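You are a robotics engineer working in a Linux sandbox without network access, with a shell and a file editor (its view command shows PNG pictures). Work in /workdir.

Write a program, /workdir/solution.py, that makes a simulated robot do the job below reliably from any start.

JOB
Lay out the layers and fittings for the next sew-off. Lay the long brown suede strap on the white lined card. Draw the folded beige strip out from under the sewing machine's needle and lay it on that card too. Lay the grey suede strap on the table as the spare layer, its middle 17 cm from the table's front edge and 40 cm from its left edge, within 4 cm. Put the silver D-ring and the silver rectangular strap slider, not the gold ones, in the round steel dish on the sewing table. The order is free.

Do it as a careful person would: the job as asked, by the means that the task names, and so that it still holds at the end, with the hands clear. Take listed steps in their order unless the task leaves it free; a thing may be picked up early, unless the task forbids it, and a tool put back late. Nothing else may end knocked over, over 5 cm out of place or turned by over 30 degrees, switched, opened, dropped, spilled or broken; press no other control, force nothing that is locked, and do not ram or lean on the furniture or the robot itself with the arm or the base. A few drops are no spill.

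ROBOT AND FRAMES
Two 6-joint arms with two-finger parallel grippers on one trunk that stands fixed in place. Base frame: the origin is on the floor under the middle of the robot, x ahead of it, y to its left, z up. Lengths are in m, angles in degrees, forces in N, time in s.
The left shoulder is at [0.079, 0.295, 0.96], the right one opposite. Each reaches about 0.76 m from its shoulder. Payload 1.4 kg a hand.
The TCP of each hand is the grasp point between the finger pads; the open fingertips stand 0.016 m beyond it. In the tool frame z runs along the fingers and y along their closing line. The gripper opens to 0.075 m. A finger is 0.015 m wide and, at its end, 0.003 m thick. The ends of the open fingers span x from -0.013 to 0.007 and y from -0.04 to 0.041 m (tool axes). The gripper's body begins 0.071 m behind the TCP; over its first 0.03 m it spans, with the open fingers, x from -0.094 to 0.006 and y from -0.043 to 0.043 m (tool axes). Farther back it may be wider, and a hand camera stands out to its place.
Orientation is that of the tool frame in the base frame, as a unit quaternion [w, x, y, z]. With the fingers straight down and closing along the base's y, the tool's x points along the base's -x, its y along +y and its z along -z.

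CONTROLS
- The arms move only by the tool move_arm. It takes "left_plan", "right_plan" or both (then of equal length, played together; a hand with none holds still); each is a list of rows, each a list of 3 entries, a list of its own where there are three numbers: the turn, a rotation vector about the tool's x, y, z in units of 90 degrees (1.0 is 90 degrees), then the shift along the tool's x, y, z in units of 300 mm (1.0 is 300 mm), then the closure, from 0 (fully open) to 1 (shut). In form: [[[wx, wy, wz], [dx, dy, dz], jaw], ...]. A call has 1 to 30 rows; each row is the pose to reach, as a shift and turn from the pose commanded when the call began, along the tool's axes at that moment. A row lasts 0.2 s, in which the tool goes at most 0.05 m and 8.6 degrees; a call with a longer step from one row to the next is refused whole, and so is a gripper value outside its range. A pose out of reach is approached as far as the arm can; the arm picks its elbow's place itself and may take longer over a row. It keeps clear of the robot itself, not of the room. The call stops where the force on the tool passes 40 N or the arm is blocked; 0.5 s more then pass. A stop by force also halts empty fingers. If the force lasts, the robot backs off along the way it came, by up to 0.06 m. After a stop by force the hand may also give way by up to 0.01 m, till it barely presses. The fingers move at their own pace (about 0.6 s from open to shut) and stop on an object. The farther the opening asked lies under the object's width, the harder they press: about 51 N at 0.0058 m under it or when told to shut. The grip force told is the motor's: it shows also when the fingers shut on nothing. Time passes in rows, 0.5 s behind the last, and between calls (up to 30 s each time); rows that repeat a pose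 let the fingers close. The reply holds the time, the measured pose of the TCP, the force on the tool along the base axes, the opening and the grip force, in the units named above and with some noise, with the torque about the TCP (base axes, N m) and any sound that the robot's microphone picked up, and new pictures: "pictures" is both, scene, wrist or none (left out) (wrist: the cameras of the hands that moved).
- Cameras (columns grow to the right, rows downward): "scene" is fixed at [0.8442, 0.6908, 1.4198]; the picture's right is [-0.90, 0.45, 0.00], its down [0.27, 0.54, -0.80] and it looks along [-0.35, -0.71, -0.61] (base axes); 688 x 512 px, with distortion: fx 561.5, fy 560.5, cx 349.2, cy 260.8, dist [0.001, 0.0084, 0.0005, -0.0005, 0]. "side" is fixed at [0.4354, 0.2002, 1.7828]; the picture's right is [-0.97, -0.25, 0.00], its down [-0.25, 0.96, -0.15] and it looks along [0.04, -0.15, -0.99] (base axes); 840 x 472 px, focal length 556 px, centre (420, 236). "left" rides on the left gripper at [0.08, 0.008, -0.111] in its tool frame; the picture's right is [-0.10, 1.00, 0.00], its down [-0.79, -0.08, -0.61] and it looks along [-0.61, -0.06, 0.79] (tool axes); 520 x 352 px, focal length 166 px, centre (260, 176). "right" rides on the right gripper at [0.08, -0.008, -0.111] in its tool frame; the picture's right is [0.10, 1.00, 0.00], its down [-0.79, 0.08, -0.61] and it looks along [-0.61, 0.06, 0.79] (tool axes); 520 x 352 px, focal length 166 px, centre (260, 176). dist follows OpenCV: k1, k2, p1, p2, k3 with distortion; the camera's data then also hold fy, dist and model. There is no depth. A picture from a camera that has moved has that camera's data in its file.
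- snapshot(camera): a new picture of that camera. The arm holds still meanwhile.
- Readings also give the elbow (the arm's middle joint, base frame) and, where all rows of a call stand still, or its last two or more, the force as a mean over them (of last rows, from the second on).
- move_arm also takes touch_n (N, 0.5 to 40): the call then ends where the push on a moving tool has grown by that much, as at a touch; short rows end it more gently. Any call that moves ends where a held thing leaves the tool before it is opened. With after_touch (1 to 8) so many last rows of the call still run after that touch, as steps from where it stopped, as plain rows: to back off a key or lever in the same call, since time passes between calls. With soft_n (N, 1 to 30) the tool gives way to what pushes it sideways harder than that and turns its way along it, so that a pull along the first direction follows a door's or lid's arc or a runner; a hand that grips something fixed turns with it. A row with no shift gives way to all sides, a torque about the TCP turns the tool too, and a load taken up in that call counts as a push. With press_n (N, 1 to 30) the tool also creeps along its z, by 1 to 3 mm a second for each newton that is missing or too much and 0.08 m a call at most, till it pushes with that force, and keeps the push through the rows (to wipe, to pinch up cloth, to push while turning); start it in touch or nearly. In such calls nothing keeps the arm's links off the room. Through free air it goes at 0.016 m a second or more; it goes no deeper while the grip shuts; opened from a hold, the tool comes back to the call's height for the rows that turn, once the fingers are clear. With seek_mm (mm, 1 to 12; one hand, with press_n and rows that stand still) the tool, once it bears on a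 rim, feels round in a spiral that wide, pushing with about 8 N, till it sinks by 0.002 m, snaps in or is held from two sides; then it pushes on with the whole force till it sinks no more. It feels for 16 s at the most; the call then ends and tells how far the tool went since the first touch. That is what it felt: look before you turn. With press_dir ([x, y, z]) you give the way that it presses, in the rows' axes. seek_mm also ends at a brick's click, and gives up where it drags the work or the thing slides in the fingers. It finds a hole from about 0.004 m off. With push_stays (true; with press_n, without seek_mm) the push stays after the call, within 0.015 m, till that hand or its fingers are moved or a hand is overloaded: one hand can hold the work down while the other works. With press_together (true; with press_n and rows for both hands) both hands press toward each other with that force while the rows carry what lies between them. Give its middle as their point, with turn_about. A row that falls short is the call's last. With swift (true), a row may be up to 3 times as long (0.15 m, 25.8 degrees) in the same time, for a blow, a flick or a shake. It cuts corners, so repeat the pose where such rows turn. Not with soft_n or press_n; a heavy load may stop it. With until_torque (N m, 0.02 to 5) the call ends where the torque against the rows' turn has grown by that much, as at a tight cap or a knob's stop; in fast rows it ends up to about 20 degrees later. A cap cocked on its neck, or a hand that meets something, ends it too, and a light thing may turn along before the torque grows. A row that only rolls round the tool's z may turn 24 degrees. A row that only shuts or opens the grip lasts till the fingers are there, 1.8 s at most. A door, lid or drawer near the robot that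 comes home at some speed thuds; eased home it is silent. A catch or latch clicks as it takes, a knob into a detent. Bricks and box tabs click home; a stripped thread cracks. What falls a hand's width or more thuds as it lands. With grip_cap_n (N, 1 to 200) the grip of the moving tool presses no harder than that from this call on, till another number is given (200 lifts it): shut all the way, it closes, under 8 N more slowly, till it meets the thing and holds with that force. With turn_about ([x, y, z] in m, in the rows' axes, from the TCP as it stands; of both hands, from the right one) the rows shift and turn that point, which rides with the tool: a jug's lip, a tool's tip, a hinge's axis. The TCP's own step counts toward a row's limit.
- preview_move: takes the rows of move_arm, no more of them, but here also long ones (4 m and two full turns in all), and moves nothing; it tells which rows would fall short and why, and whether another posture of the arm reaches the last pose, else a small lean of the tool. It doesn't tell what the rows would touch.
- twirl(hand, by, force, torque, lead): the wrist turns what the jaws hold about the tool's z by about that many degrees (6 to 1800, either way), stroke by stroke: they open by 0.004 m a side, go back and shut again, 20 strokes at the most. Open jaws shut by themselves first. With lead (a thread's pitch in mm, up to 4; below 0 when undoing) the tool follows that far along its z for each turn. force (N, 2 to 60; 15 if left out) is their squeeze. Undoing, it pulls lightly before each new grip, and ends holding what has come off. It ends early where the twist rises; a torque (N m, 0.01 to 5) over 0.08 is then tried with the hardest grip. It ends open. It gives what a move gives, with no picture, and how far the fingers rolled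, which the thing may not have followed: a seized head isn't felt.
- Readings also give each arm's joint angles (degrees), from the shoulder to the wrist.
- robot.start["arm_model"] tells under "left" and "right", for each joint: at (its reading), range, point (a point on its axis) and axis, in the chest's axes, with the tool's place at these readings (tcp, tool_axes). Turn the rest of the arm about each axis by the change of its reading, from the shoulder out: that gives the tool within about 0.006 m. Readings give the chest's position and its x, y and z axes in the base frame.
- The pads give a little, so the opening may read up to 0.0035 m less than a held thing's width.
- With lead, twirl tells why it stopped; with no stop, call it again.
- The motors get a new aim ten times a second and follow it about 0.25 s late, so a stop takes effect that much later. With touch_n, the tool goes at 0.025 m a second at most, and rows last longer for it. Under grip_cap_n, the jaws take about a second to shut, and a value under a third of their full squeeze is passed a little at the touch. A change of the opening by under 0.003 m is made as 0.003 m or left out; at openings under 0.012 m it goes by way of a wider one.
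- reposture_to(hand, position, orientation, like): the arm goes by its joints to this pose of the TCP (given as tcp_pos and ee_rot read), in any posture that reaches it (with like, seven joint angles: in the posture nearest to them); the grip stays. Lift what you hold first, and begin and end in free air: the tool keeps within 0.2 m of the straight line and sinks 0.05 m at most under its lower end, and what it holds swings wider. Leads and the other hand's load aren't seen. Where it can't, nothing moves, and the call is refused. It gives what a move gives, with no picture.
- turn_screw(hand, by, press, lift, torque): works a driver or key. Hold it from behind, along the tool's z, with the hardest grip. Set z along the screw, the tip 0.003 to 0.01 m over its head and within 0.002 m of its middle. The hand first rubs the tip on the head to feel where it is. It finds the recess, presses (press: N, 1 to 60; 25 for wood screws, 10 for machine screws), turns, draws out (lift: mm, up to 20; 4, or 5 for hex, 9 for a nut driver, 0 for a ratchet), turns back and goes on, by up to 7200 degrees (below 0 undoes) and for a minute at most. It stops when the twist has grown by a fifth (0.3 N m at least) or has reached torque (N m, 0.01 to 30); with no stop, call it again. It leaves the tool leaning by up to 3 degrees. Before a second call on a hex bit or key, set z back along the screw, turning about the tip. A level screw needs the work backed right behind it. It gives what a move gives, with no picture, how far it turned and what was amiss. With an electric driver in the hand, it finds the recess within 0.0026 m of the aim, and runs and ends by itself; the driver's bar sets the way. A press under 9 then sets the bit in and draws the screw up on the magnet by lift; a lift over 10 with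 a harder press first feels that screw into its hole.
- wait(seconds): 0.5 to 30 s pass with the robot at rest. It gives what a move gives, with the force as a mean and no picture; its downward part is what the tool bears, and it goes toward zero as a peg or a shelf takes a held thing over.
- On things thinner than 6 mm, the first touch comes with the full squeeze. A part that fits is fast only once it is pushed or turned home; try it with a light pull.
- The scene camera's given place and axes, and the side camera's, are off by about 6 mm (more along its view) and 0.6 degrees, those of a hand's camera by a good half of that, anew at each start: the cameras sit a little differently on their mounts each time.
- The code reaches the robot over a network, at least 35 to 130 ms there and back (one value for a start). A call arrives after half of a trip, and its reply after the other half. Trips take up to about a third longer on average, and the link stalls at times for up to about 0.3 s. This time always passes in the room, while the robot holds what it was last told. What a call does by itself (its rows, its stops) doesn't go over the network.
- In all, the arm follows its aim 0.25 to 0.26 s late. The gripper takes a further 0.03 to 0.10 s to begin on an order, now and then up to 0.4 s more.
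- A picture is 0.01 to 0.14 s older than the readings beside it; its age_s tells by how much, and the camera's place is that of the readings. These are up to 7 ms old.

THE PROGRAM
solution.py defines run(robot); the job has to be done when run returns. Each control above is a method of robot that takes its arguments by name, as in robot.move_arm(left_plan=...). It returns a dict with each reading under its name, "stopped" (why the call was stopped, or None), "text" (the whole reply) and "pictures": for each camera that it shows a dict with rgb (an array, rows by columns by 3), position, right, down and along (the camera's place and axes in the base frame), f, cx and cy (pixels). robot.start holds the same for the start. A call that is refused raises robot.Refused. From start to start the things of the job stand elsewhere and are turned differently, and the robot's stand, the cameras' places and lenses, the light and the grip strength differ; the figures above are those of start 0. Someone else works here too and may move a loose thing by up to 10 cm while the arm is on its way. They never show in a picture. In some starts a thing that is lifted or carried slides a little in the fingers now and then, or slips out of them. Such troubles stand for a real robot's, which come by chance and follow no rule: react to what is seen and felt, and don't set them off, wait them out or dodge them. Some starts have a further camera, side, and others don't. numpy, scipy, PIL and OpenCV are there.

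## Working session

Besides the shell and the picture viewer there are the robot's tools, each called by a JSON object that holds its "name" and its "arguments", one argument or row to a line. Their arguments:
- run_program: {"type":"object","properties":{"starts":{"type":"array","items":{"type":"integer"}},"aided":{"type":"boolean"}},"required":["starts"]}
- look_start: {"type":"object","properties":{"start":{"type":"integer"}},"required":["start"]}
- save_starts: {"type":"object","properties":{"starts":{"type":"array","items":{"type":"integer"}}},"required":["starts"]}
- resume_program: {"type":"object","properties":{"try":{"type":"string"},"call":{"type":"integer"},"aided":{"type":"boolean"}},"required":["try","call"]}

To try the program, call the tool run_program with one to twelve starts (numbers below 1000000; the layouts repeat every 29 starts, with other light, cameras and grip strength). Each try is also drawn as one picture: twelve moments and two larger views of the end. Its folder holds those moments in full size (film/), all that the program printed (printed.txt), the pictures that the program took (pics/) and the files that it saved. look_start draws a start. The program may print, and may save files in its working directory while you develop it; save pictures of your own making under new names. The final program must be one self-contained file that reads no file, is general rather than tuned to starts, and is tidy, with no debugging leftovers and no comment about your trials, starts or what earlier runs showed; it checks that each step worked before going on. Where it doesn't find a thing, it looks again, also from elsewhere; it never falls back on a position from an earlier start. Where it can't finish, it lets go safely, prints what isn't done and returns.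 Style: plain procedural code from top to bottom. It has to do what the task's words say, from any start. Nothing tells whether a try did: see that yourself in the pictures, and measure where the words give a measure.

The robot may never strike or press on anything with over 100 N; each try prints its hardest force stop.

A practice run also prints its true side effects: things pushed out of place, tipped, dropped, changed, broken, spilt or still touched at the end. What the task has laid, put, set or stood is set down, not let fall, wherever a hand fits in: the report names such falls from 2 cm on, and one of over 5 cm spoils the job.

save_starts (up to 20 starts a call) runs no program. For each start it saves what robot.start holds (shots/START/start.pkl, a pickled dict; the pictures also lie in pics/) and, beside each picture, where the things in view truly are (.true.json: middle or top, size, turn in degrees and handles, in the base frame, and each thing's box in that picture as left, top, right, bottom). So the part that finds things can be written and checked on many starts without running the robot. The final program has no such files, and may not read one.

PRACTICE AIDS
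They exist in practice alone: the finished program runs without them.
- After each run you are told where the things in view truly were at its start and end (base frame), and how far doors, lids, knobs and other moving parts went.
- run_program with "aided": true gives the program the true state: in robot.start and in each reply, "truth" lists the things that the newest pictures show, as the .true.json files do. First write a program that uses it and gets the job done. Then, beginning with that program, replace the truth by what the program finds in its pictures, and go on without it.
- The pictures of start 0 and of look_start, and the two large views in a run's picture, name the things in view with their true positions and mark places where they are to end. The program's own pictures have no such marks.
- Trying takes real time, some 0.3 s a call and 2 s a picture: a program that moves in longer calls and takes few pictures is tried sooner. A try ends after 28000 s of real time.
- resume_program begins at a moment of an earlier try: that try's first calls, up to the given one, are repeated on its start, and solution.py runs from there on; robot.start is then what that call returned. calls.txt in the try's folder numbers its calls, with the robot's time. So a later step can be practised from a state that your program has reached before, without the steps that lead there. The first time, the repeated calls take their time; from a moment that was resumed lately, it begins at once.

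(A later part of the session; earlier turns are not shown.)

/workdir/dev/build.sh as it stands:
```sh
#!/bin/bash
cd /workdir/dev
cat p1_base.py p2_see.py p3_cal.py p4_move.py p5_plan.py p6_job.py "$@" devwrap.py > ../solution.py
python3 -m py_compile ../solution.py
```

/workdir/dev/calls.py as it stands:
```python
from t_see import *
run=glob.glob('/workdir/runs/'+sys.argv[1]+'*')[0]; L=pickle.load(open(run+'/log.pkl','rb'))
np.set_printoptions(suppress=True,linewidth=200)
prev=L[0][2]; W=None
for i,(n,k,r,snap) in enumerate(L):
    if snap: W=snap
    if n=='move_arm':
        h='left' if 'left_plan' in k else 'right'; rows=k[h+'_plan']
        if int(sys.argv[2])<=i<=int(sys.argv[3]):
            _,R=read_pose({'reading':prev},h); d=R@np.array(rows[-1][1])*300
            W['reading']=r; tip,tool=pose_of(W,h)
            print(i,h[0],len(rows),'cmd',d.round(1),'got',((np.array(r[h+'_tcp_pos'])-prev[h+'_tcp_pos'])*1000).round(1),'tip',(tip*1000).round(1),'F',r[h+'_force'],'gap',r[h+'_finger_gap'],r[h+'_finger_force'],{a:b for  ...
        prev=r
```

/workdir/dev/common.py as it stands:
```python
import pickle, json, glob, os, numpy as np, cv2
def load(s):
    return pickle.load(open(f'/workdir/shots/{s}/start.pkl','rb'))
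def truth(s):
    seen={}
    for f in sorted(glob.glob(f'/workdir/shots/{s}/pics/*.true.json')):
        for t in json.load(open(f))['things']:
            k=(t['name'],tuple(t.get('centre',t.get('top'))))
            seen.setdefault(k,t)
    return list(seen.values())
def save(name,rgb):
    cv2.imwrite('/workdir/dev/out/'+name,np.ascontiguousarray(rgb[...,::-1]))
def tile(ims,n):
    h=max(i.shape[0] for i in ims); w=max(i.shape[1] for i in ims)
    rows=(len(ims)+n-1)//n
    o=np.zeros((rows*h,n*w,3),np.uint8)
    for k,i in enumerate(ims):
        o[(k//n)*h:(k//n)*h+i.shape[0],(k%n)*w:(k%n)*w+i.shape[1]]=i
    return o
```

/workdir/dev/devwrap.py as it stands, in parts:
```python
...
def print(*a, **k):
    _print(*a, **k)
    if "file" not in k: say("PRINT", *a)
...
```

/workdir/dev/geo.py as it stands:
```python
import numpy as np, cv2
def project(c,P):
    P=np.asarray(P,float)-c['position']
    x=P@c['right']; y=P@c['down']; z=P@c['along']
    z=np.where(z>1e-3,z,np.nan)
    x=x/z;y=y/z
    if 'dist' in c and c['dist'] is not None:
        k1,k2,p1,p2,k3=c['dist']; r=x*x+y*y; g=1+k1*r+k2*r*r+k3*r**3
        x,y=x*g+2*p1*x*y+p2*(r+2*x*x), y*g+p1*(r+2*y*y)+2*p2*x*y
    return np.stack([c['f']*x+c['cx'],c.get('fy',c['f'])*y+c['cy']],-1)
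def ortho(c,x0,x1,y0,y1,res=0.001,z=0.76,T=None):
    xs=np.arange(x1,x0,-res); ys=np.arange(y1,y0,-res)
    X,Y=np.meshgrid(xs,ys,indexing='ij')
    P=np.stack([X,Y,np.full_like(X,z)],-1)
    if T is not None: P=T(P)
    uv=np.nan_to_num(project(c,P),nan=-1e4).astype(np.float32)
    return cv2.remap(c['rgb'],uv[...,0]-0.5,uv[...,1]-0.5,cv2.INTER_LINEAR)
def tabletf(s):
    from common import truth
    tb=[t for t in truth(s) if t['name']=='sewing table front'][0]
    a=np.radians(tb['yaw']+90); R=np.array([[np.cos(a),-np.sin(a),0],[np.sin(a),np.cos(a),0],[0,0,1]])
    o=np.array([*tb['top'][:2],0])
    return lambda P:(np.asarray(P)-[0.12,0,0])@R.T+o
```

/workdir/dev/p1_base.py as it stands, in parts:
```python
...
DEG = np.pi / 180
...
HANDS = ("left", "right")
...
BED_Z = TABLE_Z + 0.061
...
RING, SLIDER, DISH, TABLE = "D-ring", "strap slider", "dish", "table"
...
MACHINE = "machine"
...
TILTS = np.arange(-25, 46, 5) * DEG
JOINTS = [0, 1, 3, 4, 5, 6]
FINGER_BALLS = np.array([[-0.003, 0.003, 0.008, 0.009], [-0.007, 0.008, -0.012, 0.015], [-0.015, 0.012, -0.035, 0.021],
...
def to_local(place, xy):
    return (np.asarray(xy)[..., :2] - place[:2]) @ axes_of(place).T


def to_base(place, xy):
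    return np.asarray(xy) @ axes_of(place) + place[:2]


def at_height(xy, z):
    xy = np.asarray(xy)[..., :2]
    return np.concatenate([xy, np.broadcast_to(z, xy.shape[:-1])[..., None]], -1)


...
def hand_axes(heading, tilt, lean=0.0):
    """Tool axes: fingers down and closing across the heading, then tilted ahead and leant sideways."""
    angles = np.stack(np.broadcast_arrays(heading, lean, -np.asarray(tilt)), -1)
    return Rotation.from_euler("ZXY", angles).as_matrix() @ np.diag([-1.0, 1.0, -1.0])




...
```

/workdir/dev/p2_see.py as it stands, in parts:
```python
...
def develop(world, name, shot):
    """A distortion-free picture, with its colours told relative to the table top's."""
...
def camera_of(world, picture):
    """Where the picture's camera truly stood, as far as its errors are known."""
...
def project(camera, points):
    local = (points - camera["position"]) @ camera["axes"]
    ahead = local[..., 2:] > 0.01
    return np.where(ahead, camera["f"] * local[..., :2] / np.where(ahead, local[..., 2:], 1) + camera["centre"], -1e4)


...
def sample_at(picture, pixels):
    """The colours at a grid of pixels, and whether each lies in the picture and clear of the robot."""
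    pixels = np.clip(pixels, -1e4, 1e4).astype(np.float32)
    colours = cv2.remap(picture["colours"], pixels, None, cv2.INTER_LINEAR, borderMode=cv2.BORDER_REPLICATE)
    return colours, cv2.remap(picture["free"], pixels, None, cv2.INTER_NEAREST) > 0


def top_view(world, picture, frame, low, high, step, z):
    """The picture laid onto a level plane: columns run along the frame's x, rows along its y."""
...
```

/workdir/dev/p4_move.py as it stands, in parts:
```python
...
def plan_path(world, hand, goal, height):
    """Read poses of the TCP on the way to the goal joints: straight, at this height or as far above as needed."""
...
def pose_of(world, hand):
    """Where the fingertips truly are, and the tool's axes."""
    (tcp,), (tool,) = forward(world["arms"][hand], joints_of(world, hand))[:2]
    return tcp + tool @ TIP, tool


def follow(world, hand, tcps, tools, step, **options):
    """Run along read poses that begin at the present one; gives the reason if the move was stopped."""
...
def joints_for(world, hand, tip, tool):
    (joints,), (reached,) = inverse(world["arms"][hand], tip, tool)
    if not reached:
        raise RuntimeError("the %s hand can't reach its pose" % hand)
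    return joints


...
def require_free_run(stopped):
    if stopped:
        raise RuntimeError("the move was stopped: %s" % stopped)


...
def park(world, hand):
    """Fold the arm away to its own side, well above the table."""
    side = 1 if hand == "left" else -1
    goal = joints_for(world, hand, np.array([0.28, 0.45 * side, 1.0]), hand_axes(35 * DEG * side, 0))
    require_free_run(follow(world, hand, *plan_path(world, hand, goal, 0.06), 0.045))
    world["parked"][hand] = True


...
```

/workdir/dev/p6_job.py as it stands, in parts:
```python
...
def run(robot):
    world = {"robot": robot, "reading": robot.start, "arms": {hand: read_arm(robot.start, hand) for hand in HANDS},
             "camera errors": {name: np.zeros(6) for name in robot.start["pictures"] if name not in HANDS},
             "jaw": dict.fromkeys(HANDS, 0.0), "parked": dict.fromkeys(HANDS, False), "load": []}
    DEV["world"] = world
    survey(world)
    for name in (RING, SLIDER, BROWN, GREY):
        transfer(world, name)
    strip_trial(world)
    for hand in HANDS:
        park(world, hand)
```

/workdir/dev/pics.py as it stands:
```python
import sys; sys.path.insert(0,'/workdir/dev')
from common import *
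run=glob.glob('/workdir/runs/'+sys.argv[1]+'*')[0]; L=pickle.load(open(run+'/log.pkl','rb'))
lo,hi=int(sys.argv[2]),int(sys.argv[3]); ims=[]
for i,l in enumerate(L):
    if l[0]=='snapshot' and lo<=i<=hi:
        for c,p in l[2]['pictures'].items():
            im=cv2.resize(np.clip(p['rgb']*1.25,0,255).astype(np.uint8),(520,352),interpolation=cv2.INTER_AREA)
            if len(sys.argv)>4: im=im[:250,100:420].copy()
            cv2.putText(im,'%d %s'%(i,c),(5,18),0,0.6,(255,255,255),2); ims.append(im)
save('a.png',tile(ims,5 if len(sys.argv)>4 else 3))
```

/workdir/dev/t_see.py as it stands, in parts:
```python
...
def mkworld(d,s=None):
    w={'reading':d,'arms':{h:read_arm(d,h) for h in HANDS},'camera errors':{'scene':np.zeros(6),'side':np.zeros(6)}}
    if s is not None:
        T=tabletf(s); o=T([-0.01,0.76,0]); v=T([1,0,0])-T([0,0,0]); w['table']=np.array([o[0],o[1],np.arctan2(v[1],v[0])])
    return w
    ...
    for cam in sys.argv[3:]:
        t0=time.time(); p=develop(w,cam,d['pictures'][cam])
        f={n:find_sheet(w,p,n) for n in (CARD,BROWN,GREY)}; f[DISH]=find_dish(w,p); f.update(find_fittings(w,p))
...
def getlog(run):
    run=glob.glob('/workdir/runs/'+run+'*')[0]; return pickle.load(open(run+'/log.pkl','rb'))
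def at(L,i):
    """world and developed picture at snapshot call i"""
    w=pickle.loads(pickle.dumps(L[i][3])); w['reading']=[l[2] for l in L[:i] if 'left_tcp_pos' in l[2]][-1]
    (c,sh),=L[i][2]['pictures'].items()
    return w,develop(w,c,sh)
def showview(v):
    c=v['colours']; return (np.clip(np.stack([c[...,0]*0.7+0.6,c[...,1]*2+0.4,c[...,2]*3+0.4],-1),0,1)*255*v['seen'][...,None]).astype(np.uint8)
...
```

```bash
cd /workdir/dev; grep -v "^26 \(dish\|D-\|strap s\)" ../runs/006_start3/say.txt | cut -c1-200 | head -30; python3 calls.py 006 30 52; python3 - <<'E'
s=open('p4_move.py').read()
s=s.replace('''    side = 1 if hand == "left" else -1
    goal = joints_for(world, hand, np.array([0.28, 0.45 * side, 1.0]), hand_axes(35 * DEG * side, 0))
    require_free_run(follow(world, hand, *plan_path(world, hand, goal, 0.06), 0.045))''','''    require_free_run(follow(world, hand, *plan_path(world, hand, PARKED, 0.06), 0.045))''')
open('p4_move.py','w').write(s)
s=open('p1_base.py').read()
s=s.replace("JOINTS = [","PARKED = np.radians([-35, 8, 88, 78, 90, 0])\nJOINTS = [")
open('p1_base.py','w').write(s)
E
sed -i 's/    for name in (RING, SLIDER, BROWN, GREY):/    for name in DEVNAMES:/' p6_job.py; echo "DEVNAMES = ()" >> x1.py; ./build.sh x1.py
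```

```text
1 update scene dish (array([ 0.488, -0.326, -0.079]), 0.9)
26 miss 0.3546469210333939
26 pinch D-ring right 0.0 5.0 0.0 0.053
28 update right D-ring (array([ 0.336, -0.156,  3.427]), np.float64(0.84))
37 touch 0.0010287840440904583 [0.0063 0.0022 0.001 ]
39 gap 0.03 [-0.002  -0.0002 -0.0001]
41 lifted 0.03
44 carried 0.03
45 update right dish (array([ 0.48 , -0.338,  0.129]), 0.65)
49 touch -0.0026582823698730884 [-0.001   0.0006 -0.0027]
54 pinch strap slider right 0.0 5.0 0.0 0.053
57 update right strap slider (array([ 0.421, -0.218,  1.935]), np.float64(0.8))
62 touch -0.0011334625568644174 [-0.0016 -0.     -0.0011]
64 gap 0.0296 [-0.0063 -0.002  -0.0022]
66 lifted 0.0296
69 carried 0.0296
70 update right dish (array([ 0.48 , -0.347, -0.107]), 0.65)
73 touch -0.002661798252240666 [-0.0019  0.0008 -0.0027]
78 pinch brown strap left 0.0 5.0 0.0 0.067
78 Traceback (most recent call last):
  File "solution.py", line 997, in run
    _run(_Spy(robot))
    ~~~~^^^^^^^^^^^^^
  File "solution.py", line 916, in run
    transfer(world, name)
    ~~~~~~~~^^^^^^^^^^^^^
  File "solution.py", line 877, in transfer
    hand, pinch = hover_over(world, name)
                  ~~~~~~~~~~^^^^^^^^^^^^^
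  File "solution.py", line 865, in hover_over
30 r 2 cmd [ -2.5  -1.1 -16.2] got [ -4.   -1.7 -13.3] tip [ 335.  -156.3  777.1] F [0.2, -0.1, 2.8] gap 0.053 0.1 {} 
31 r 1 cmd [ 1.3  0.3 -3. ] got [-2.3 -1.2 -6.7] tip [ 332.5 -157.9  770.2] F [-2.2, -1.1, 1.1] gap 0.053 0.1 {} 
32 r 1 cmd [3.4 1.7 3.7] got [2.4 1.1 0.3] tip [ 335.1 -157.   770.7] F [1.0, 1.0, -1.4] gap 0.053 0.1 {} 
33 r 1 cmd [1.1 0.8 3.3] got [1.7 0.7 1.5] tip [ 336.8 -156.   772.3] F [2.9, 1.5, -2.8] gap 0.053 0.1 {} 
34 r 8 cmd [0. 0. 0.] got [ 5.3  2.  -6.6] tip [ 342.6 -154.4  765.6] F [-0.3, 0.8, 1.3] gap 0.053 0.0 {'press_n': 2, 'press_dir': [0.08798732586533926, -0.0011891781032289095, 0.9961208844023425]} 
35 r 8 cmd [0. 0. 0.] got [ 0.  -0.2 -4.7] tip [ 342.4 -154.5  761. ] F [-0.6, -0.1, 5.2] gap 0.053 0.2 {'press_n': 2, 'press_dir': [0.08632632688441878, -0.02556597803524077, 0.9959388264616188]} 
36 r 8 cmd [0. 0. 0.] got [-0.1  0.4  0. ] tip [ 342.5 -153.9  761. ] F [-0.2, 0.3, 6.2] gap 0.053 0.0 {'press_n': 2, 'press_dir': [0.08632632688441877, -0.025565978035240636, 0.9959388264616185]} 
38 r 7 cmd [0. 0. 0.] got [-7.7 -2.3 -0.9] tip [ 334.2 -156.2  759.9] F [-0.9, -0.9, 6.6] gap 0.03 56.8 {'press_n': 2, 'press_dir': [0.08625323242334894, -0.02715625722171651, 0.995903066362501]} 
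39 r 2 cmd [ 1.7  0.1 24.8] got [ 1.1 -1.  14.2] tip [ 335.3 -157.1  774.1] F [1.2, 0.9, -3.5] gap 0.03 56.9 {} 
40 r 1 cmd [ 0.8  1.  10.8] got [ 1.9  1.9 10.7] tip [ 337.9 -155.   784.9] F [4.5, 0.8, -2.5] gap 0.03 57.5 {} 
42 r 12 cmd [ 143.6 -159.4   51.4] got [ 146.2 -158.7   59.4] tip [ 483.6 -317.3  842.7] F [-7.3, 0.3, 0.1] gap 0.03 57.2 {} 
43 r 1 cmd [-2.2 -1.1 -8.5] got [-2.2 -1.3 -7.4] tip [ 481.4 -319.1  834.8] F [-10.3, 1.2, -0.5] gap 0.03 57.0 {} 
45 r 4 cmd [ -0.1   0.7 -46.7] got [  1.9   0.3 -43.1] tip [ 483.1 -318.2  792.1] F [-1.6, 0.1, 2.9] gap 0.03 57.3 {} 
46 r 1 cmd [-2.1 -0.2 -4.1] got [-1.9  0.7 -4.9] tip [ 480.9 -317.9  786.8] F [3.7, 0.3, 0.9] gap 0.03 56.3 {} 
47 r 8 cmd [0. 0. 0.] got [ -0.4  -0.5 -15.2] tip [ 480.5 -317.9  771.7] F [1.0, 0.6, 4.7] gap 0.03 57.5 {'press_n': 2, 'press_dir': [0.08661895436315398, -0.003268805141078588, 0.9962361525551973]} 
48 r 8 cmd [0. 0. 0.] got [ 0.   0.3 -0.1] tip [ 479.8 -317.8  771.3] F [0.1, 0.0, 5.0] gap 0.03 56.6 {'press_n': 2, 'press_dir': [0.086618954363154, -0.0032688051410785135, 0.9962361525551974]} 
49 r 1 cmd [-0.  0.  4.] got [-0.1  0.2  0. ] tip [ 480.2 -317.6  771.6] F [-7.8, 1.0, 3.3] gap 0.03 56.8 {} 
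50 r 2 cmd [0. 0. 0.] got [1.9 0.  0.3] tip [ 481.6 -317.6  771.7] F [0.9, -0.6, 2.8] gap 0.0439 0.1 {} 
51 r 6 cmd [-1.6 -0.6 82. ] got [-7.4  1.5 67.3] tip [ 474.2 -316.   839.3] F [1.3, 0.0, -2.8] gap 0.0439 0.0 {} 
52 r 2 cmd [0. 0. 0.] got [-0.2 -0.7  0.9] tip [ 474.4 -317.   840.5] F [-0.4, 0.3, -1.9] gap 0.075 0.1 {} 
```

{"name": "run_program", "arguments": {
  "starts": [9]
}}

```text
start 9: the program ran to its end; ended at 108 s after 84 calls; force stops 0; side effects: none; picture: runs/007_start9/film.png
truly, at the start (base frame, m): suede strap middle [0.45, 0.26, 0.761], its own corners [[0.374, 0.277, 0.763], [0.377, 0.232, 0.761], [0.526, 0.243, 0.761], [0.523, 0.288, 0.763]], 100% lying open; job card middle [0.467, 0.034, 0.76], turned 6.0 degrees; folded suede strip middle [0.702, 0.0, 0.83], its own corners [[0.757, 0.019, 0.859], [0.757, -0.019, 0.859], [0.755, -0.019, 0.861], [0.755, 0.018, 0.861]], 45% lying open; suede strap middle [0.431, 0.449, 0.761], its own corners [[0.358, 0.477, 0.763], [0.354, 0.432, 0.761], [0.503, 0.42, 0.761], [0.507, 0.465, 0.763]], 100% lying open; sewing table front top [0.41, -0.1, 0.76], turned -90.0 degrees; D-ring middle [0.345, -0.047, 0.762], turned 158.0 degrees; fittings dish middle [0.469, -0.259, 0.781], turned -143.0 degrees; strap slider middle [0.522, -0.096, 0.762], turned 145.0 degrees; zigzag slider middle [0.651, -0.1, 1.001], slid to 0.0 (shut 0.0, open 0.036); stitch length dial middle [0.652, -0.222, 0.972], turned to 200.0 degrees (shut 0.0, open 250.0); reverse button middle [0.655, -0.222, 0.917], slid to -0.0 (shut 0.0, open 0.007); thread tension dial middle [0.66, -0.038, 0.926], turned to -0.0 degrees (shut 0.0, open 240.0); power switch middle [0.655, -0.232, 0.882], slid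 to 0.02 (shut 0.0, open 0.02); drop feed knob middle [0.643, -0.205, 0.832], turned to 0.0 degrees (shut 0.0, open 90.0); bobbin winder latch middle [0.679, -0.224, 1.051], slid to 0.0 (shut 0.0, open 0.008); doubled suede offcut middle [0.639, 0.199, 0.762], its own corners [[0.685, 0.248, 0.761], [0.704, 0.211, 0.761], [0.699, 0.205, 0.762], [0.68, 0.243, 0.762]], 55% lying open
truly, at the end (base frame, m): suede strap middle [0.45, 0.26, 0.761], its own corners [[0.374, 0.277, 0.763], [0.377, 0.232, 0.761], [0.526, 0.243, 0.761], [0.523, 0.288, 0.763]], 100% lying open; job card middle [0.47, 0.034, 0.76], turned 14.0 degrees; folded suede strip middle [0.496, 0.003, 0.77], its own corners [[0.55, 0.023, 0.798], [0.551, -0.014, 0.797], [0.55, -0.017, 0.8], [0.55, 0.02, 0.801]], 45% lying open; suede strap middle [0.431, 0.449, 0.761], its own corners [[0.358, 0.477, 0.763], [0.354, 0.432, 0.761], [0.503, 0.42, 0.761], [0.507, 0.465, 0.763]], 100% lying open; sewing table front top [0.41, -0.1, 0.76], turned -90.0 degrees; D-ring middle [0.345, -0.047, 0.762], turned 158.0 degrees; fittings dish middle [0.469, -0.259, 0.781], turned -143.0 degrees; strap slider middle [0.522, -0.096, 0.762], turned 145.0 degrees; suede brush middle [0.6, -0.6, 0.776], turned -10.0 degrees; speed pedal middle [0.658, -0.46, 0.793], turned to -0.0 degrees (shut 0.0, open 10.0); suede eraser middle [0.59, -0.665, 0.769], turned -20.0 degrees; doubled suede offcut middle [0.628, 0.345, 0.762], its own corners [[0.69, 0.382, 0.761], [0.7, 0.343, 0.761], [0.689, 0.337, 0.762], [0.681, 0.376, 0.762]], 56% lying open; stitch length dial middle [0.652, -0.222, 0.972], turned to 200.0 degrees (shut 0.0, open 250.0); foot control middle [0.66, -0.46, 0.771], turned -90.0 degrees; hand wheel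 middle [0.7, -0.293, 0.99], turned to -0.1 degrees (shut 0.0, open 360.0)
truly, parts that move: zigzag slider slides from 0 (shut) to 36 (open) mm: 0 at the start, 0 to 0 on the way, 0 at the end; stitch length dial turns from 0 (shut) to 250 (open) degrees: 200 at the start, 200 to 200 on the way, 200 at the end; reverse button slides from 0 (shut) to 7 (open) mm: -0 at the start, -0 to -0 on the way, -0 at the end; thread tension dial turns from 0 (shut) to 240 (open) degrees: -0 at the start, -0 to -0 on the way, 0 at the end; power switch slides from 0 (shut) to 20 (open) mm: 20 at the start, 20 to 20 on the way, 20 at the end; drop feed knob turns from 0 (shut) to 90 (open) degrees: 0 at the start, 0 to 0 on the way, 0 at the end; bobbin winder latch slides from 0 (shut) to 8 (open) mm: 0 at the start, 0 to 0 on the way, 0 at the end; foot pressure knob turns from 0 (shut) to 180 (open) degrees: 90 at the start, 90 to 90 on the way, 90 at the end
```

```bash
cd /workdir/dev; grep -v "^26 \(dish\|D-\|strap s\)" ../runs/007_start9/say.txt | cut -c1-200 | head -30; python3 calls.py 007 30 90 | cut -c1-150; cat > zoom.py <<'E'
from t_see import *
L=getlog(sys.argv[1]); lo,hi=int(sys.argv[2]),int(sys.argv[3]); ims=[]
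for i in range(lo,min(hi+1,len(L))):
    if L[i][0]!='snapshot': continue
    w,p=at(L,i); rgb=L[i][2]['pictures'][p['name']]['rgb']; h=[h for h in HANDS if not w['parked'][h]]
    if p['name'] in HANDS: im=cv2.resize(rgb[60:260,160:360],None,fx=1.6,fy=1.6,interpolation=cv2.INTER_CUBIC)
    else:
        tip=pose_of(w,h[0])[0]; x,y=project(camera_of(w,p),tip); im=cv2.resize(cv2.getRectSubPix(rgb,(160,160),(float(x),float(y))),None,fx=2,fy=2,interpolation=cv2.INTER_CUBIC)
    im=np.clip(im*1.4,0,255).astype(np.uint8); cv2.putText(im,str(i),(5,18),0,0.6,(255,255,255),2); ims.append(im)
save('a.png',tile(ims,6))
E
python3 zoom.py 007 26 90
```

```text
1 update scene dish (array([ 0.464, -0.266, -0.079]), 0.87)
26 miss 0.38520154561416514
30 draw left 0.33328309821071933 66.0 0.0 0.018
41 touch 0.0017109775955557183 [ 0.0082 -0.0053  0.0017]
45 gap 0.0029 [ 0.0165 -0.0081  0.014 ]
50 gap 0.0029 [-0.0369 -0.0008  0.0133]
56 gap 0.0027 [-0.0995 -0.0003  0.0095]
75 touch 0.01467657176338022
85 cpu 27 real 240
30 l 5 cmd [-14.6 -22.5 -12.6] got [-14.2 -24.4  -0.7] tip [599.1   4.3 877.1] F [1.7, -0.2, 2.3] gap 0.075 0.1 {} 
31 l 1 cmd [  0.1   2.3 -11.1] got [ -1.4   2.4 -13.5] tip [597.    6.7 863.8] F [-2.0, 0.7, 2.0] gap 0.075 0.1 {} 
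33 l 2 cmd [0. 0. 0.] got [-0.5  0.6 -0.8] tip [597.1   7.6 863. ] F [0.8, -0.9, 1.4] gap 0.0619 0.1 {} 
34 l 3 cmd [ 22.2  -0.6 -20.7] got [ 18.4  -0.6 -24.3] tip [614.9   7.3 838.6] F [-6.5, 4.0, 1.8] gap 0.0619 0.1 {} 
35 l 1 cmd [ 4.  -0.1  3.5] got [ 3.1 -0.2  2.4] tip [618.2   6.4 841.5] F [-6.1, 4.1, 1.8] gap 0.0619 0.1 {} 
37 l 3 cmd [30.6  1.2 -0.9] got [32.7  0.   2.1] tip [651.2   5.8 842.5] F [-6.3, 4.1, 1.7] gap 0.0619 0.1 {} 
38 l 1 cmd [-2.1  1.2 -2.4] got [-1.   0.4 -2. ] tip [649.9   6.3 840.2] F [-5.2, 2.8, 1.4] gap 0.0619 0.1 {} 
39 l 8 cmd [0. 0. 0.] got [  1.2  -1.1 -12.2] tip [650.9   5.6 828.1] F [-4.2, 2.1, 2.1] gap 0.0619 0.0 {'press_n': 2, 'press_dir': [0.912696493271655
40 l 8 cmd [0. 0. 0.] got [ 6.1 -2.9 -1.4] tip [657.2   1.8 827.7] F [-3.6, 1.9, 3.9] gap 0.0619 0.1 {'press_n': 2, 'press_dir': [0.9144591482617329, 
44 l 7 cmd [0. 0. 0.] got [ 7.2 -3.1 11.3] tip [665.5  -1.  840. ] F [-2.8, 1.6, 5.1] gap 0.0029 20.4 {'press_n': 2, 'press_dir': [0.9273807726008525,
48 l 8 cmd [-55.6   6.6  -6. ] got [-43.4   6.3   0. ] tip [621.1   5.6 839.6] F [4.8, -2.1, 3.8] gap 0.0029 21.1 {} 
49 l 2 cmd [-11.7   0.9  -5.3] got [-9.  -0.3 -0.3] tip [612.    6.3 839.3] F [5.3, -2.6, 3.6] gap 0.0029 20.6 {} 
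53 l 8 cmd [-62.9  -0.8  -6.4] got [-92.5  13.4 -53.1] tip [517.4  21.9 786.5] F [4.6, -2.1, -2.8] gap 0.0027 20.7 {} 
54 l 8 cmd [ 29.4 -13.7  46.6] got [ 23.2 -11.9  39.2] tip [542.2   8.8 826.6] F [1.2, 0.0, -0.3] gap 0.0027 20.8 {} 
55 l 2 cmd [ 6.5 -1.9  7.4] got [ 7.2 -2.1  9.8] tip [549.4   6.8 835.5] F [-0.3, 0.1, -1.0] gap 0.0027 20.8 {} 
59 l 5 cmd [-57.7  -0.4  24.5] got [-54.4   2.5  25.8] tip [492.9   9.2 858.3] F [-1.5, 3.9, -2.4] gap 0.0027 20.5 {} 
63 l 6 cmd [-37.1  -2.1   0.4] got [-37.6  -7.2  12.4] tip [448.8   0.7 867.5] F [-10.1, 7.4, -2.2] gap 0.0027 20.4 {} 
64 l 1 cmd [  0.7   5.  -11.6] got [  1.    5.1 -11.8] tip [449.2   6.2 856. ] F [-1.3, 0.8, 0.7] gap 0.0027 20.8 {} 
68 l 6 cmd [-7.3 -1.8 -3.3] got [ -7.1  -0.4 -11.9] tip [448.4   8.  847.1] F [2.8, -1.8, -0.4] gap 0.0027 20.9 {} 
69 l 5 cmd [  1.4  -3.  -69. ] got [  5.3  -5.4 -57.1] tip [453.4   2.2 791.5] F [0.0, 0.4, 2.1] gap 0.0027 20.4 {} 
70 l 1 cmd [ -4.1   3.4 -12.5] got [-1.8  1.8 -8.4] tip [451.4   5.7 782.4] F [-1.5, 0.7, 4.5] gap 0.0027 20.6 {} 
71 l 1 cmd [-2.3  0.3 -3.3] got [-0.4 -0.5 -1.1] tip [450.9   4.5 781.4] F [-1.0, 3.1, 3.3] gap 0.0029 20.5 {} 
72 l 1 cmd [-1.7  1.6 -2.4] got [-0.1 -0.3 -0.4] tip [451.1   4.2 781.6] F [-2.5, 4.5, 4.5] gap 0.0029 21.0 {} 
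73 l 1 cmd [-2.   1.8 -2.5] got [ 0.5  1.6 -0.3] tip [451.6   6.4 780.2] F [-2.7, 3.8, 5.6] gap 0.0029 20.7 {} 
74 l 8 cmd [0. 0. 0.] got [ 1.2 -2.2 -1. ] tip [452.4   3.6 779.7] F [-2.8, 2.3, 5.3] gap 0.0029 20.9 {'press_n': 2, 'press_dir': [0.7132444364444368,
78 l 2 cmd [0. 0. 0.] got [-5.9  3.1 -8.3] tip [446.3   7.1 771.2] F [-1.4, 0.7, 3.0] gap 0.0601 0.1 {} 
79 l 6 cmd [-13.3   1.5  88.4] got [-16.2   4.5  80.5] tip [425.2   9.3 848.8] F [-5.2, 3.5, -1.0] gap 0.0601 0.1 {} 
83 l 12 cmd [-123.1  463.7  146.3] got [-124.8  463.   145.7] tip [298.8 465.6 996.4] F [-1.3, -1.3, -1.3] gap 0.0601 0.0 {} 
84 r 1 cmd [ 1.6  2.5 -0.6] got [ 0.8  2.6 -1.7] tip [ 292.9 -476.2  996.6] F [-3.8, 0.6, -1.8] gap 0.075 0.1 {} 
```

View /workdir/dev/out/a.png

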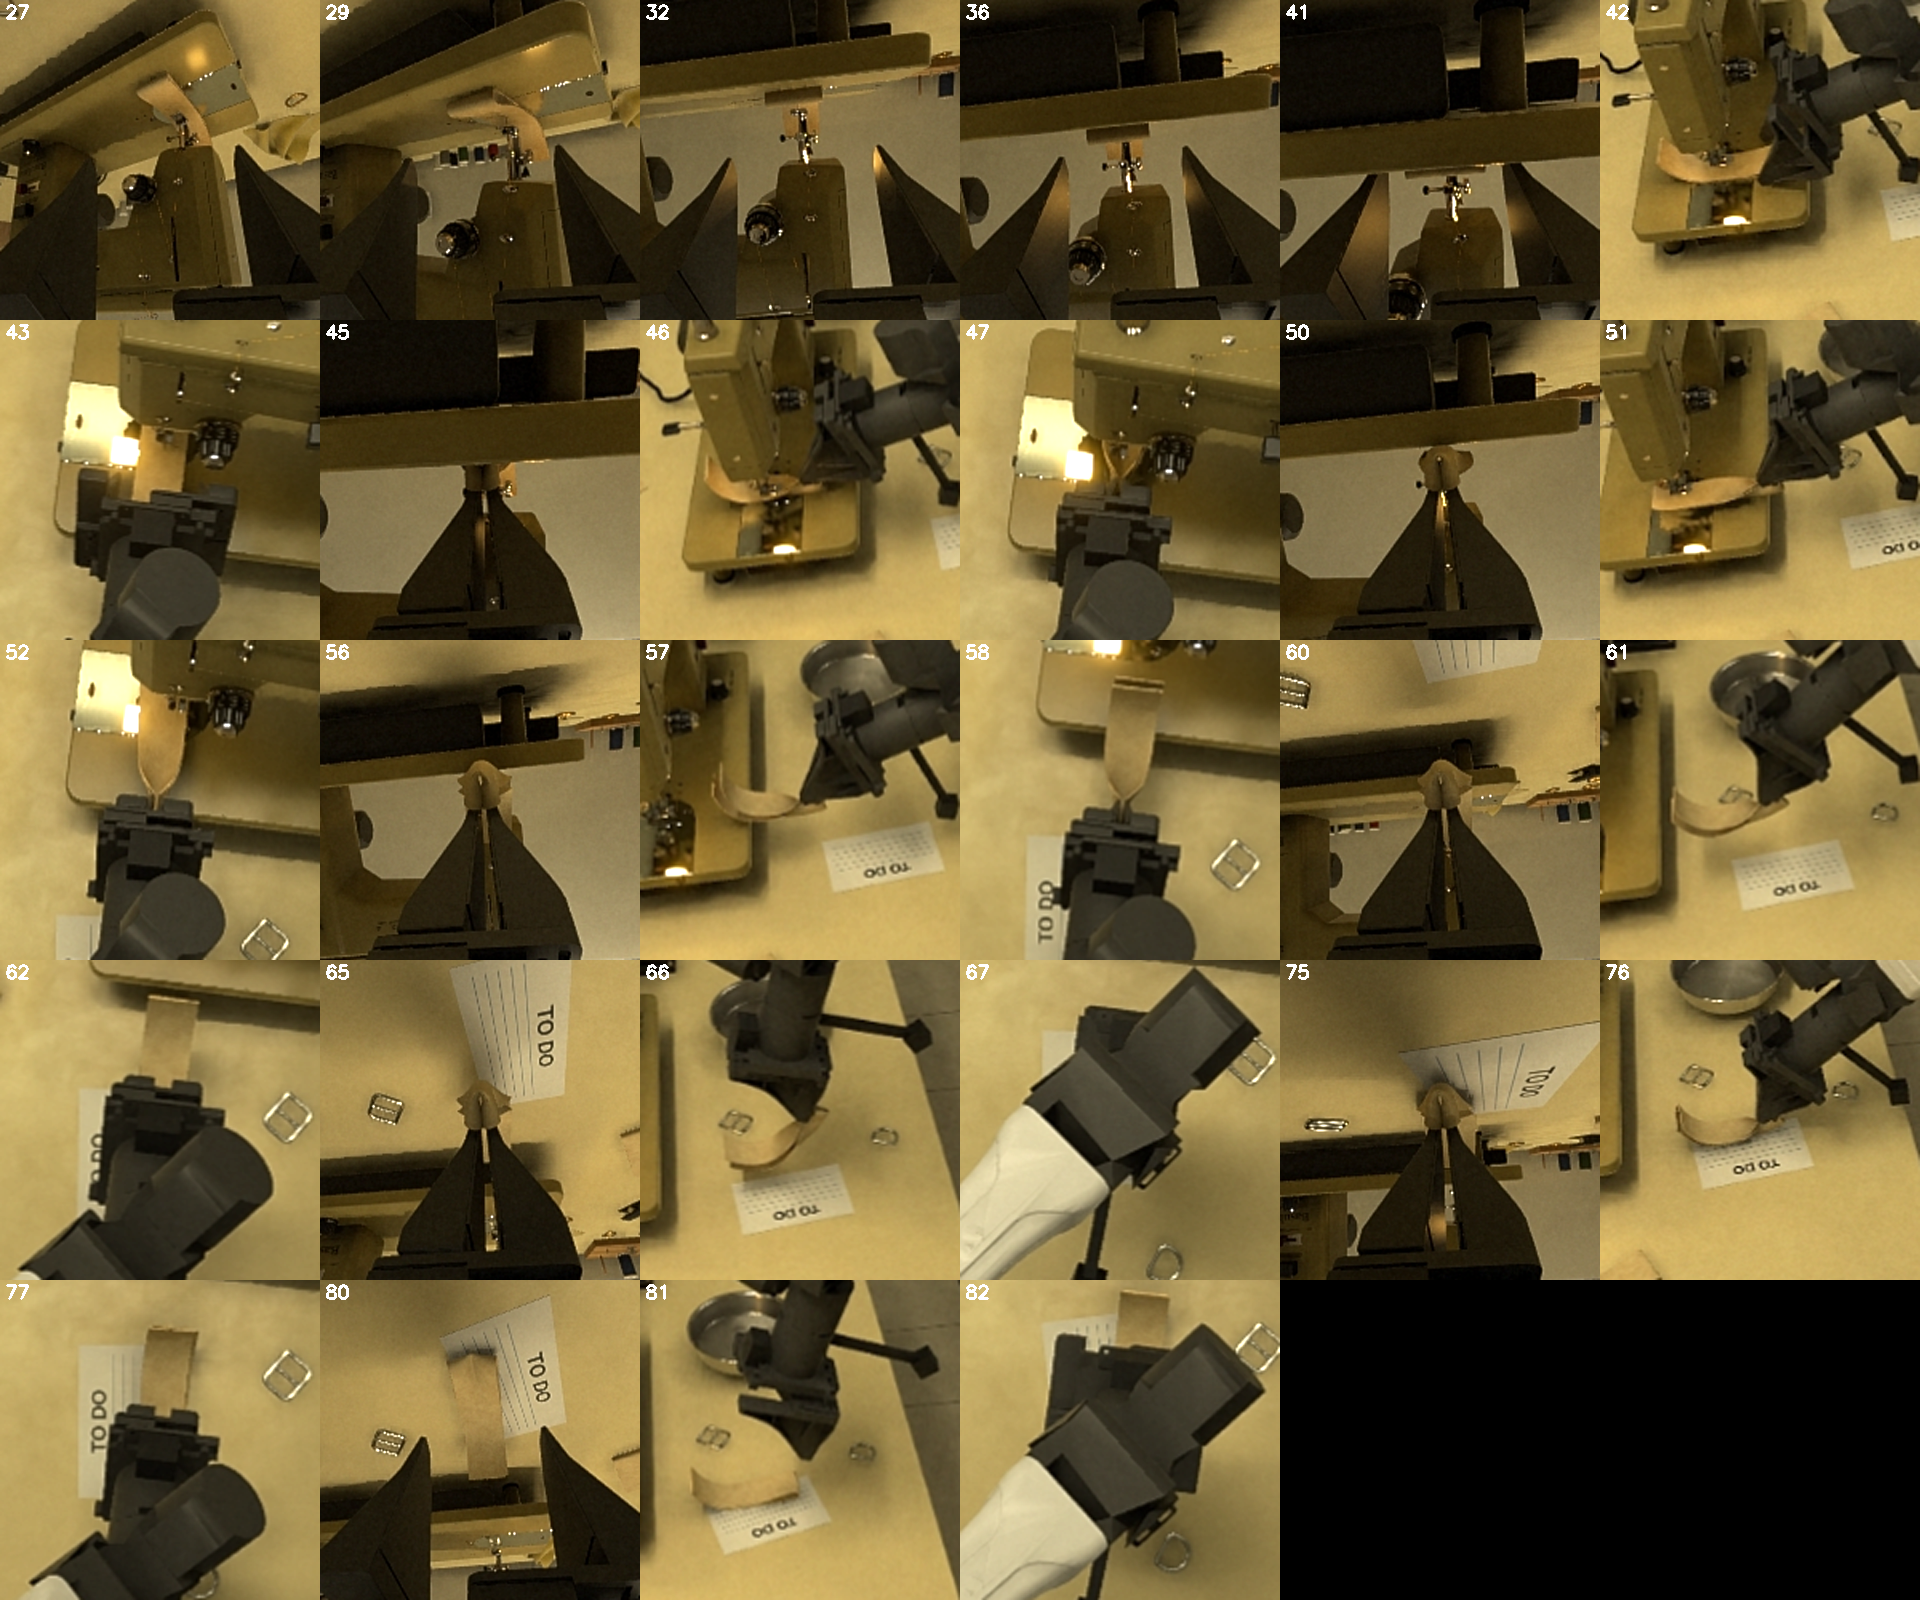

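```bash
cd /workdir/dev
python3 - <<'E'
from t_see import *
ims=[]
def add(w,p,m):
    v=top_view(w,p,m,(-0.07,-0.1),(0.13,0.11),0.001,BED_Z+0.005); ims.append(showview(v))
    c=v['colours']; l=to_local(m,v['points'])
    a=(l[...,0]>0.008)&(l[...,0]<0.035)&(abs(l[...,1])<0.008); b=(l[...,0]>-0.01)&(l[...,0]<0.03)&(abs(abs(l[...,1])-0.045)<0.01)
    print(p['name'],np.median(c[a],0).round(2),np.median(c[b],0).round(2),end=' | ')
for s in (0,1,2,5,7,11,19,23):
    d=load(s); w=mkworld(d,s); m=np.r_[to_base(w[TABLE],[0.356,-0.66]),w[TABLE][2]]
    for c in ('scene','side'): add(w,develop(w,c,d['pictures'][c]),m)
    print()
for run in ('005','006','007'):
    L=getlog(run); W=[l[3] for l in L if l[3]][-1]
    for i in [i for i in range(30) if L[i][0]=='snapshot']:
        w,p=at(L,i); w['arms']=W['arms']; w['camera errors']=W['camera errors']
        if sample_at(p,project(camera_of(w,p),at_height(W[MACHINE],BED_Z))[None,None])[1].all(): add(w,p,W[MACHINE])
    print()
save('a.png',tile(ims,8))
E
```

```text
scene [-0.06 -0.19  0.12] [-0.42 -0.35  0.08] | side [-0.13 -0.26  0.13] [-0.45 -0.42  0.11] | 
scene [-0.05 -0.23  0.16] [-0.45 -0.39  0.12] | side [ 0.02 -0.32  0.18] [-0.29 -0.2   0.1 ] | 
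scene [-0.1  -0.24  0.11] [-0.57 -0.41  0.11] | side [-0.1  -0.26  0.13] [-0.42 -0.4   0.1 ] | 
scene [-0.5  -0.25  0.04] [-0.49 -0.26  0.04] | side [-0.1  -0.31  0.14] [-0.41 -0.18  0.07] | 
scene [-0.1  -0.19  0.09] [-0.33 -0.34  0.09] | side [-0.04 -0.19  0.1 ] [-0.29 -0.25  0.07] | 
scene [-0.05 -0.17  0.09] [-0.39 -0.37  0.08] | side [-0.12 -0.24  0.11] [-0.38 -0.34  0.08] | 
scene [-0.17 -0.18  0.09] [-0.5  -0.36  0.09] | side [-0.14 -0.24  0.1 ] [-0.53 -0.4   0.1 ] | 
scene [-0.09 -0.25  0.15] [-0.45 -0.42  0.11] | side [-0.06 -0.29  0.16] [-0.36 -0.39  0.12] | 
left [-0.07 -0.13  0.08] [-0.29 -0.32  0.08] | left [-0.11 -0.17  0.1 ] [-0.38 -0.34  0.08] | left [-0.37 -0.16  0.09] [-0.37 -0.23  0.08] | right [-0.01 -0.14  0.09] [-0.43 -0.28  0.08] | right [-0.05 -0.18  0.11] [-0.48 -0.3   0.08] | right [-0.14 -0.12  0.08] [-1.25  0.    0.01] | scene [-0.05 -0.18  0.11] [-0.39 -0.34  0.08] | side [-0.08 -0.22  0.12] [-0.44 -0.37  0.1 ] | 
left [-0.05 -0.13  0.08] [-0.28 -0.29  0.09] | left [-0.13 -0.16  0.09] [-0.66 -0.3   0.08] | left [-0.41 -0.17  0.09] [-0.32 -0.24  0.08] | right [-0.09 -0.15  0.09] [-0.4  -0.31  0.09] | right [-0.04 -0.18  0.1 ] [-0.52 -0.16  0.06] | right [-0.09 -0.11  0.08] [-0.69  0.    0.01] | scene [-0.06 -0.18  0.1 ] [-0.39 -0.36  0.1 ] | side [-0.04 -0.17  0.09] [-0.33 -0.29  0.08] | 
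left [-0.12 -0.18  0.1 ] [-0.36 -0.29  0.07] | left [-0.02 -0.14  0.09] [-0.38 -0.25  0.06] | left [-0.16 -0.07  0.07] [-0.29 -0.21  0.06] | right [ 0.   -0.12  0.07] [-0.33 -0.26  0.07] | right [-0.28 -0.12  0.07] [-0.44 -0.24  0.07] | scene [-0.04 -0.18  0.11] [-0.4  -0.37  0.09] | side [-0.02 -0.21  0.11] [-0.13 -0.16  0.06] | left [ 0.1  -0.15  0.1 ] [-0.24 -0.32  0.09] | left [-0.27 -0.14  0.09] [-0.19 -0.25  0.06] | 
```

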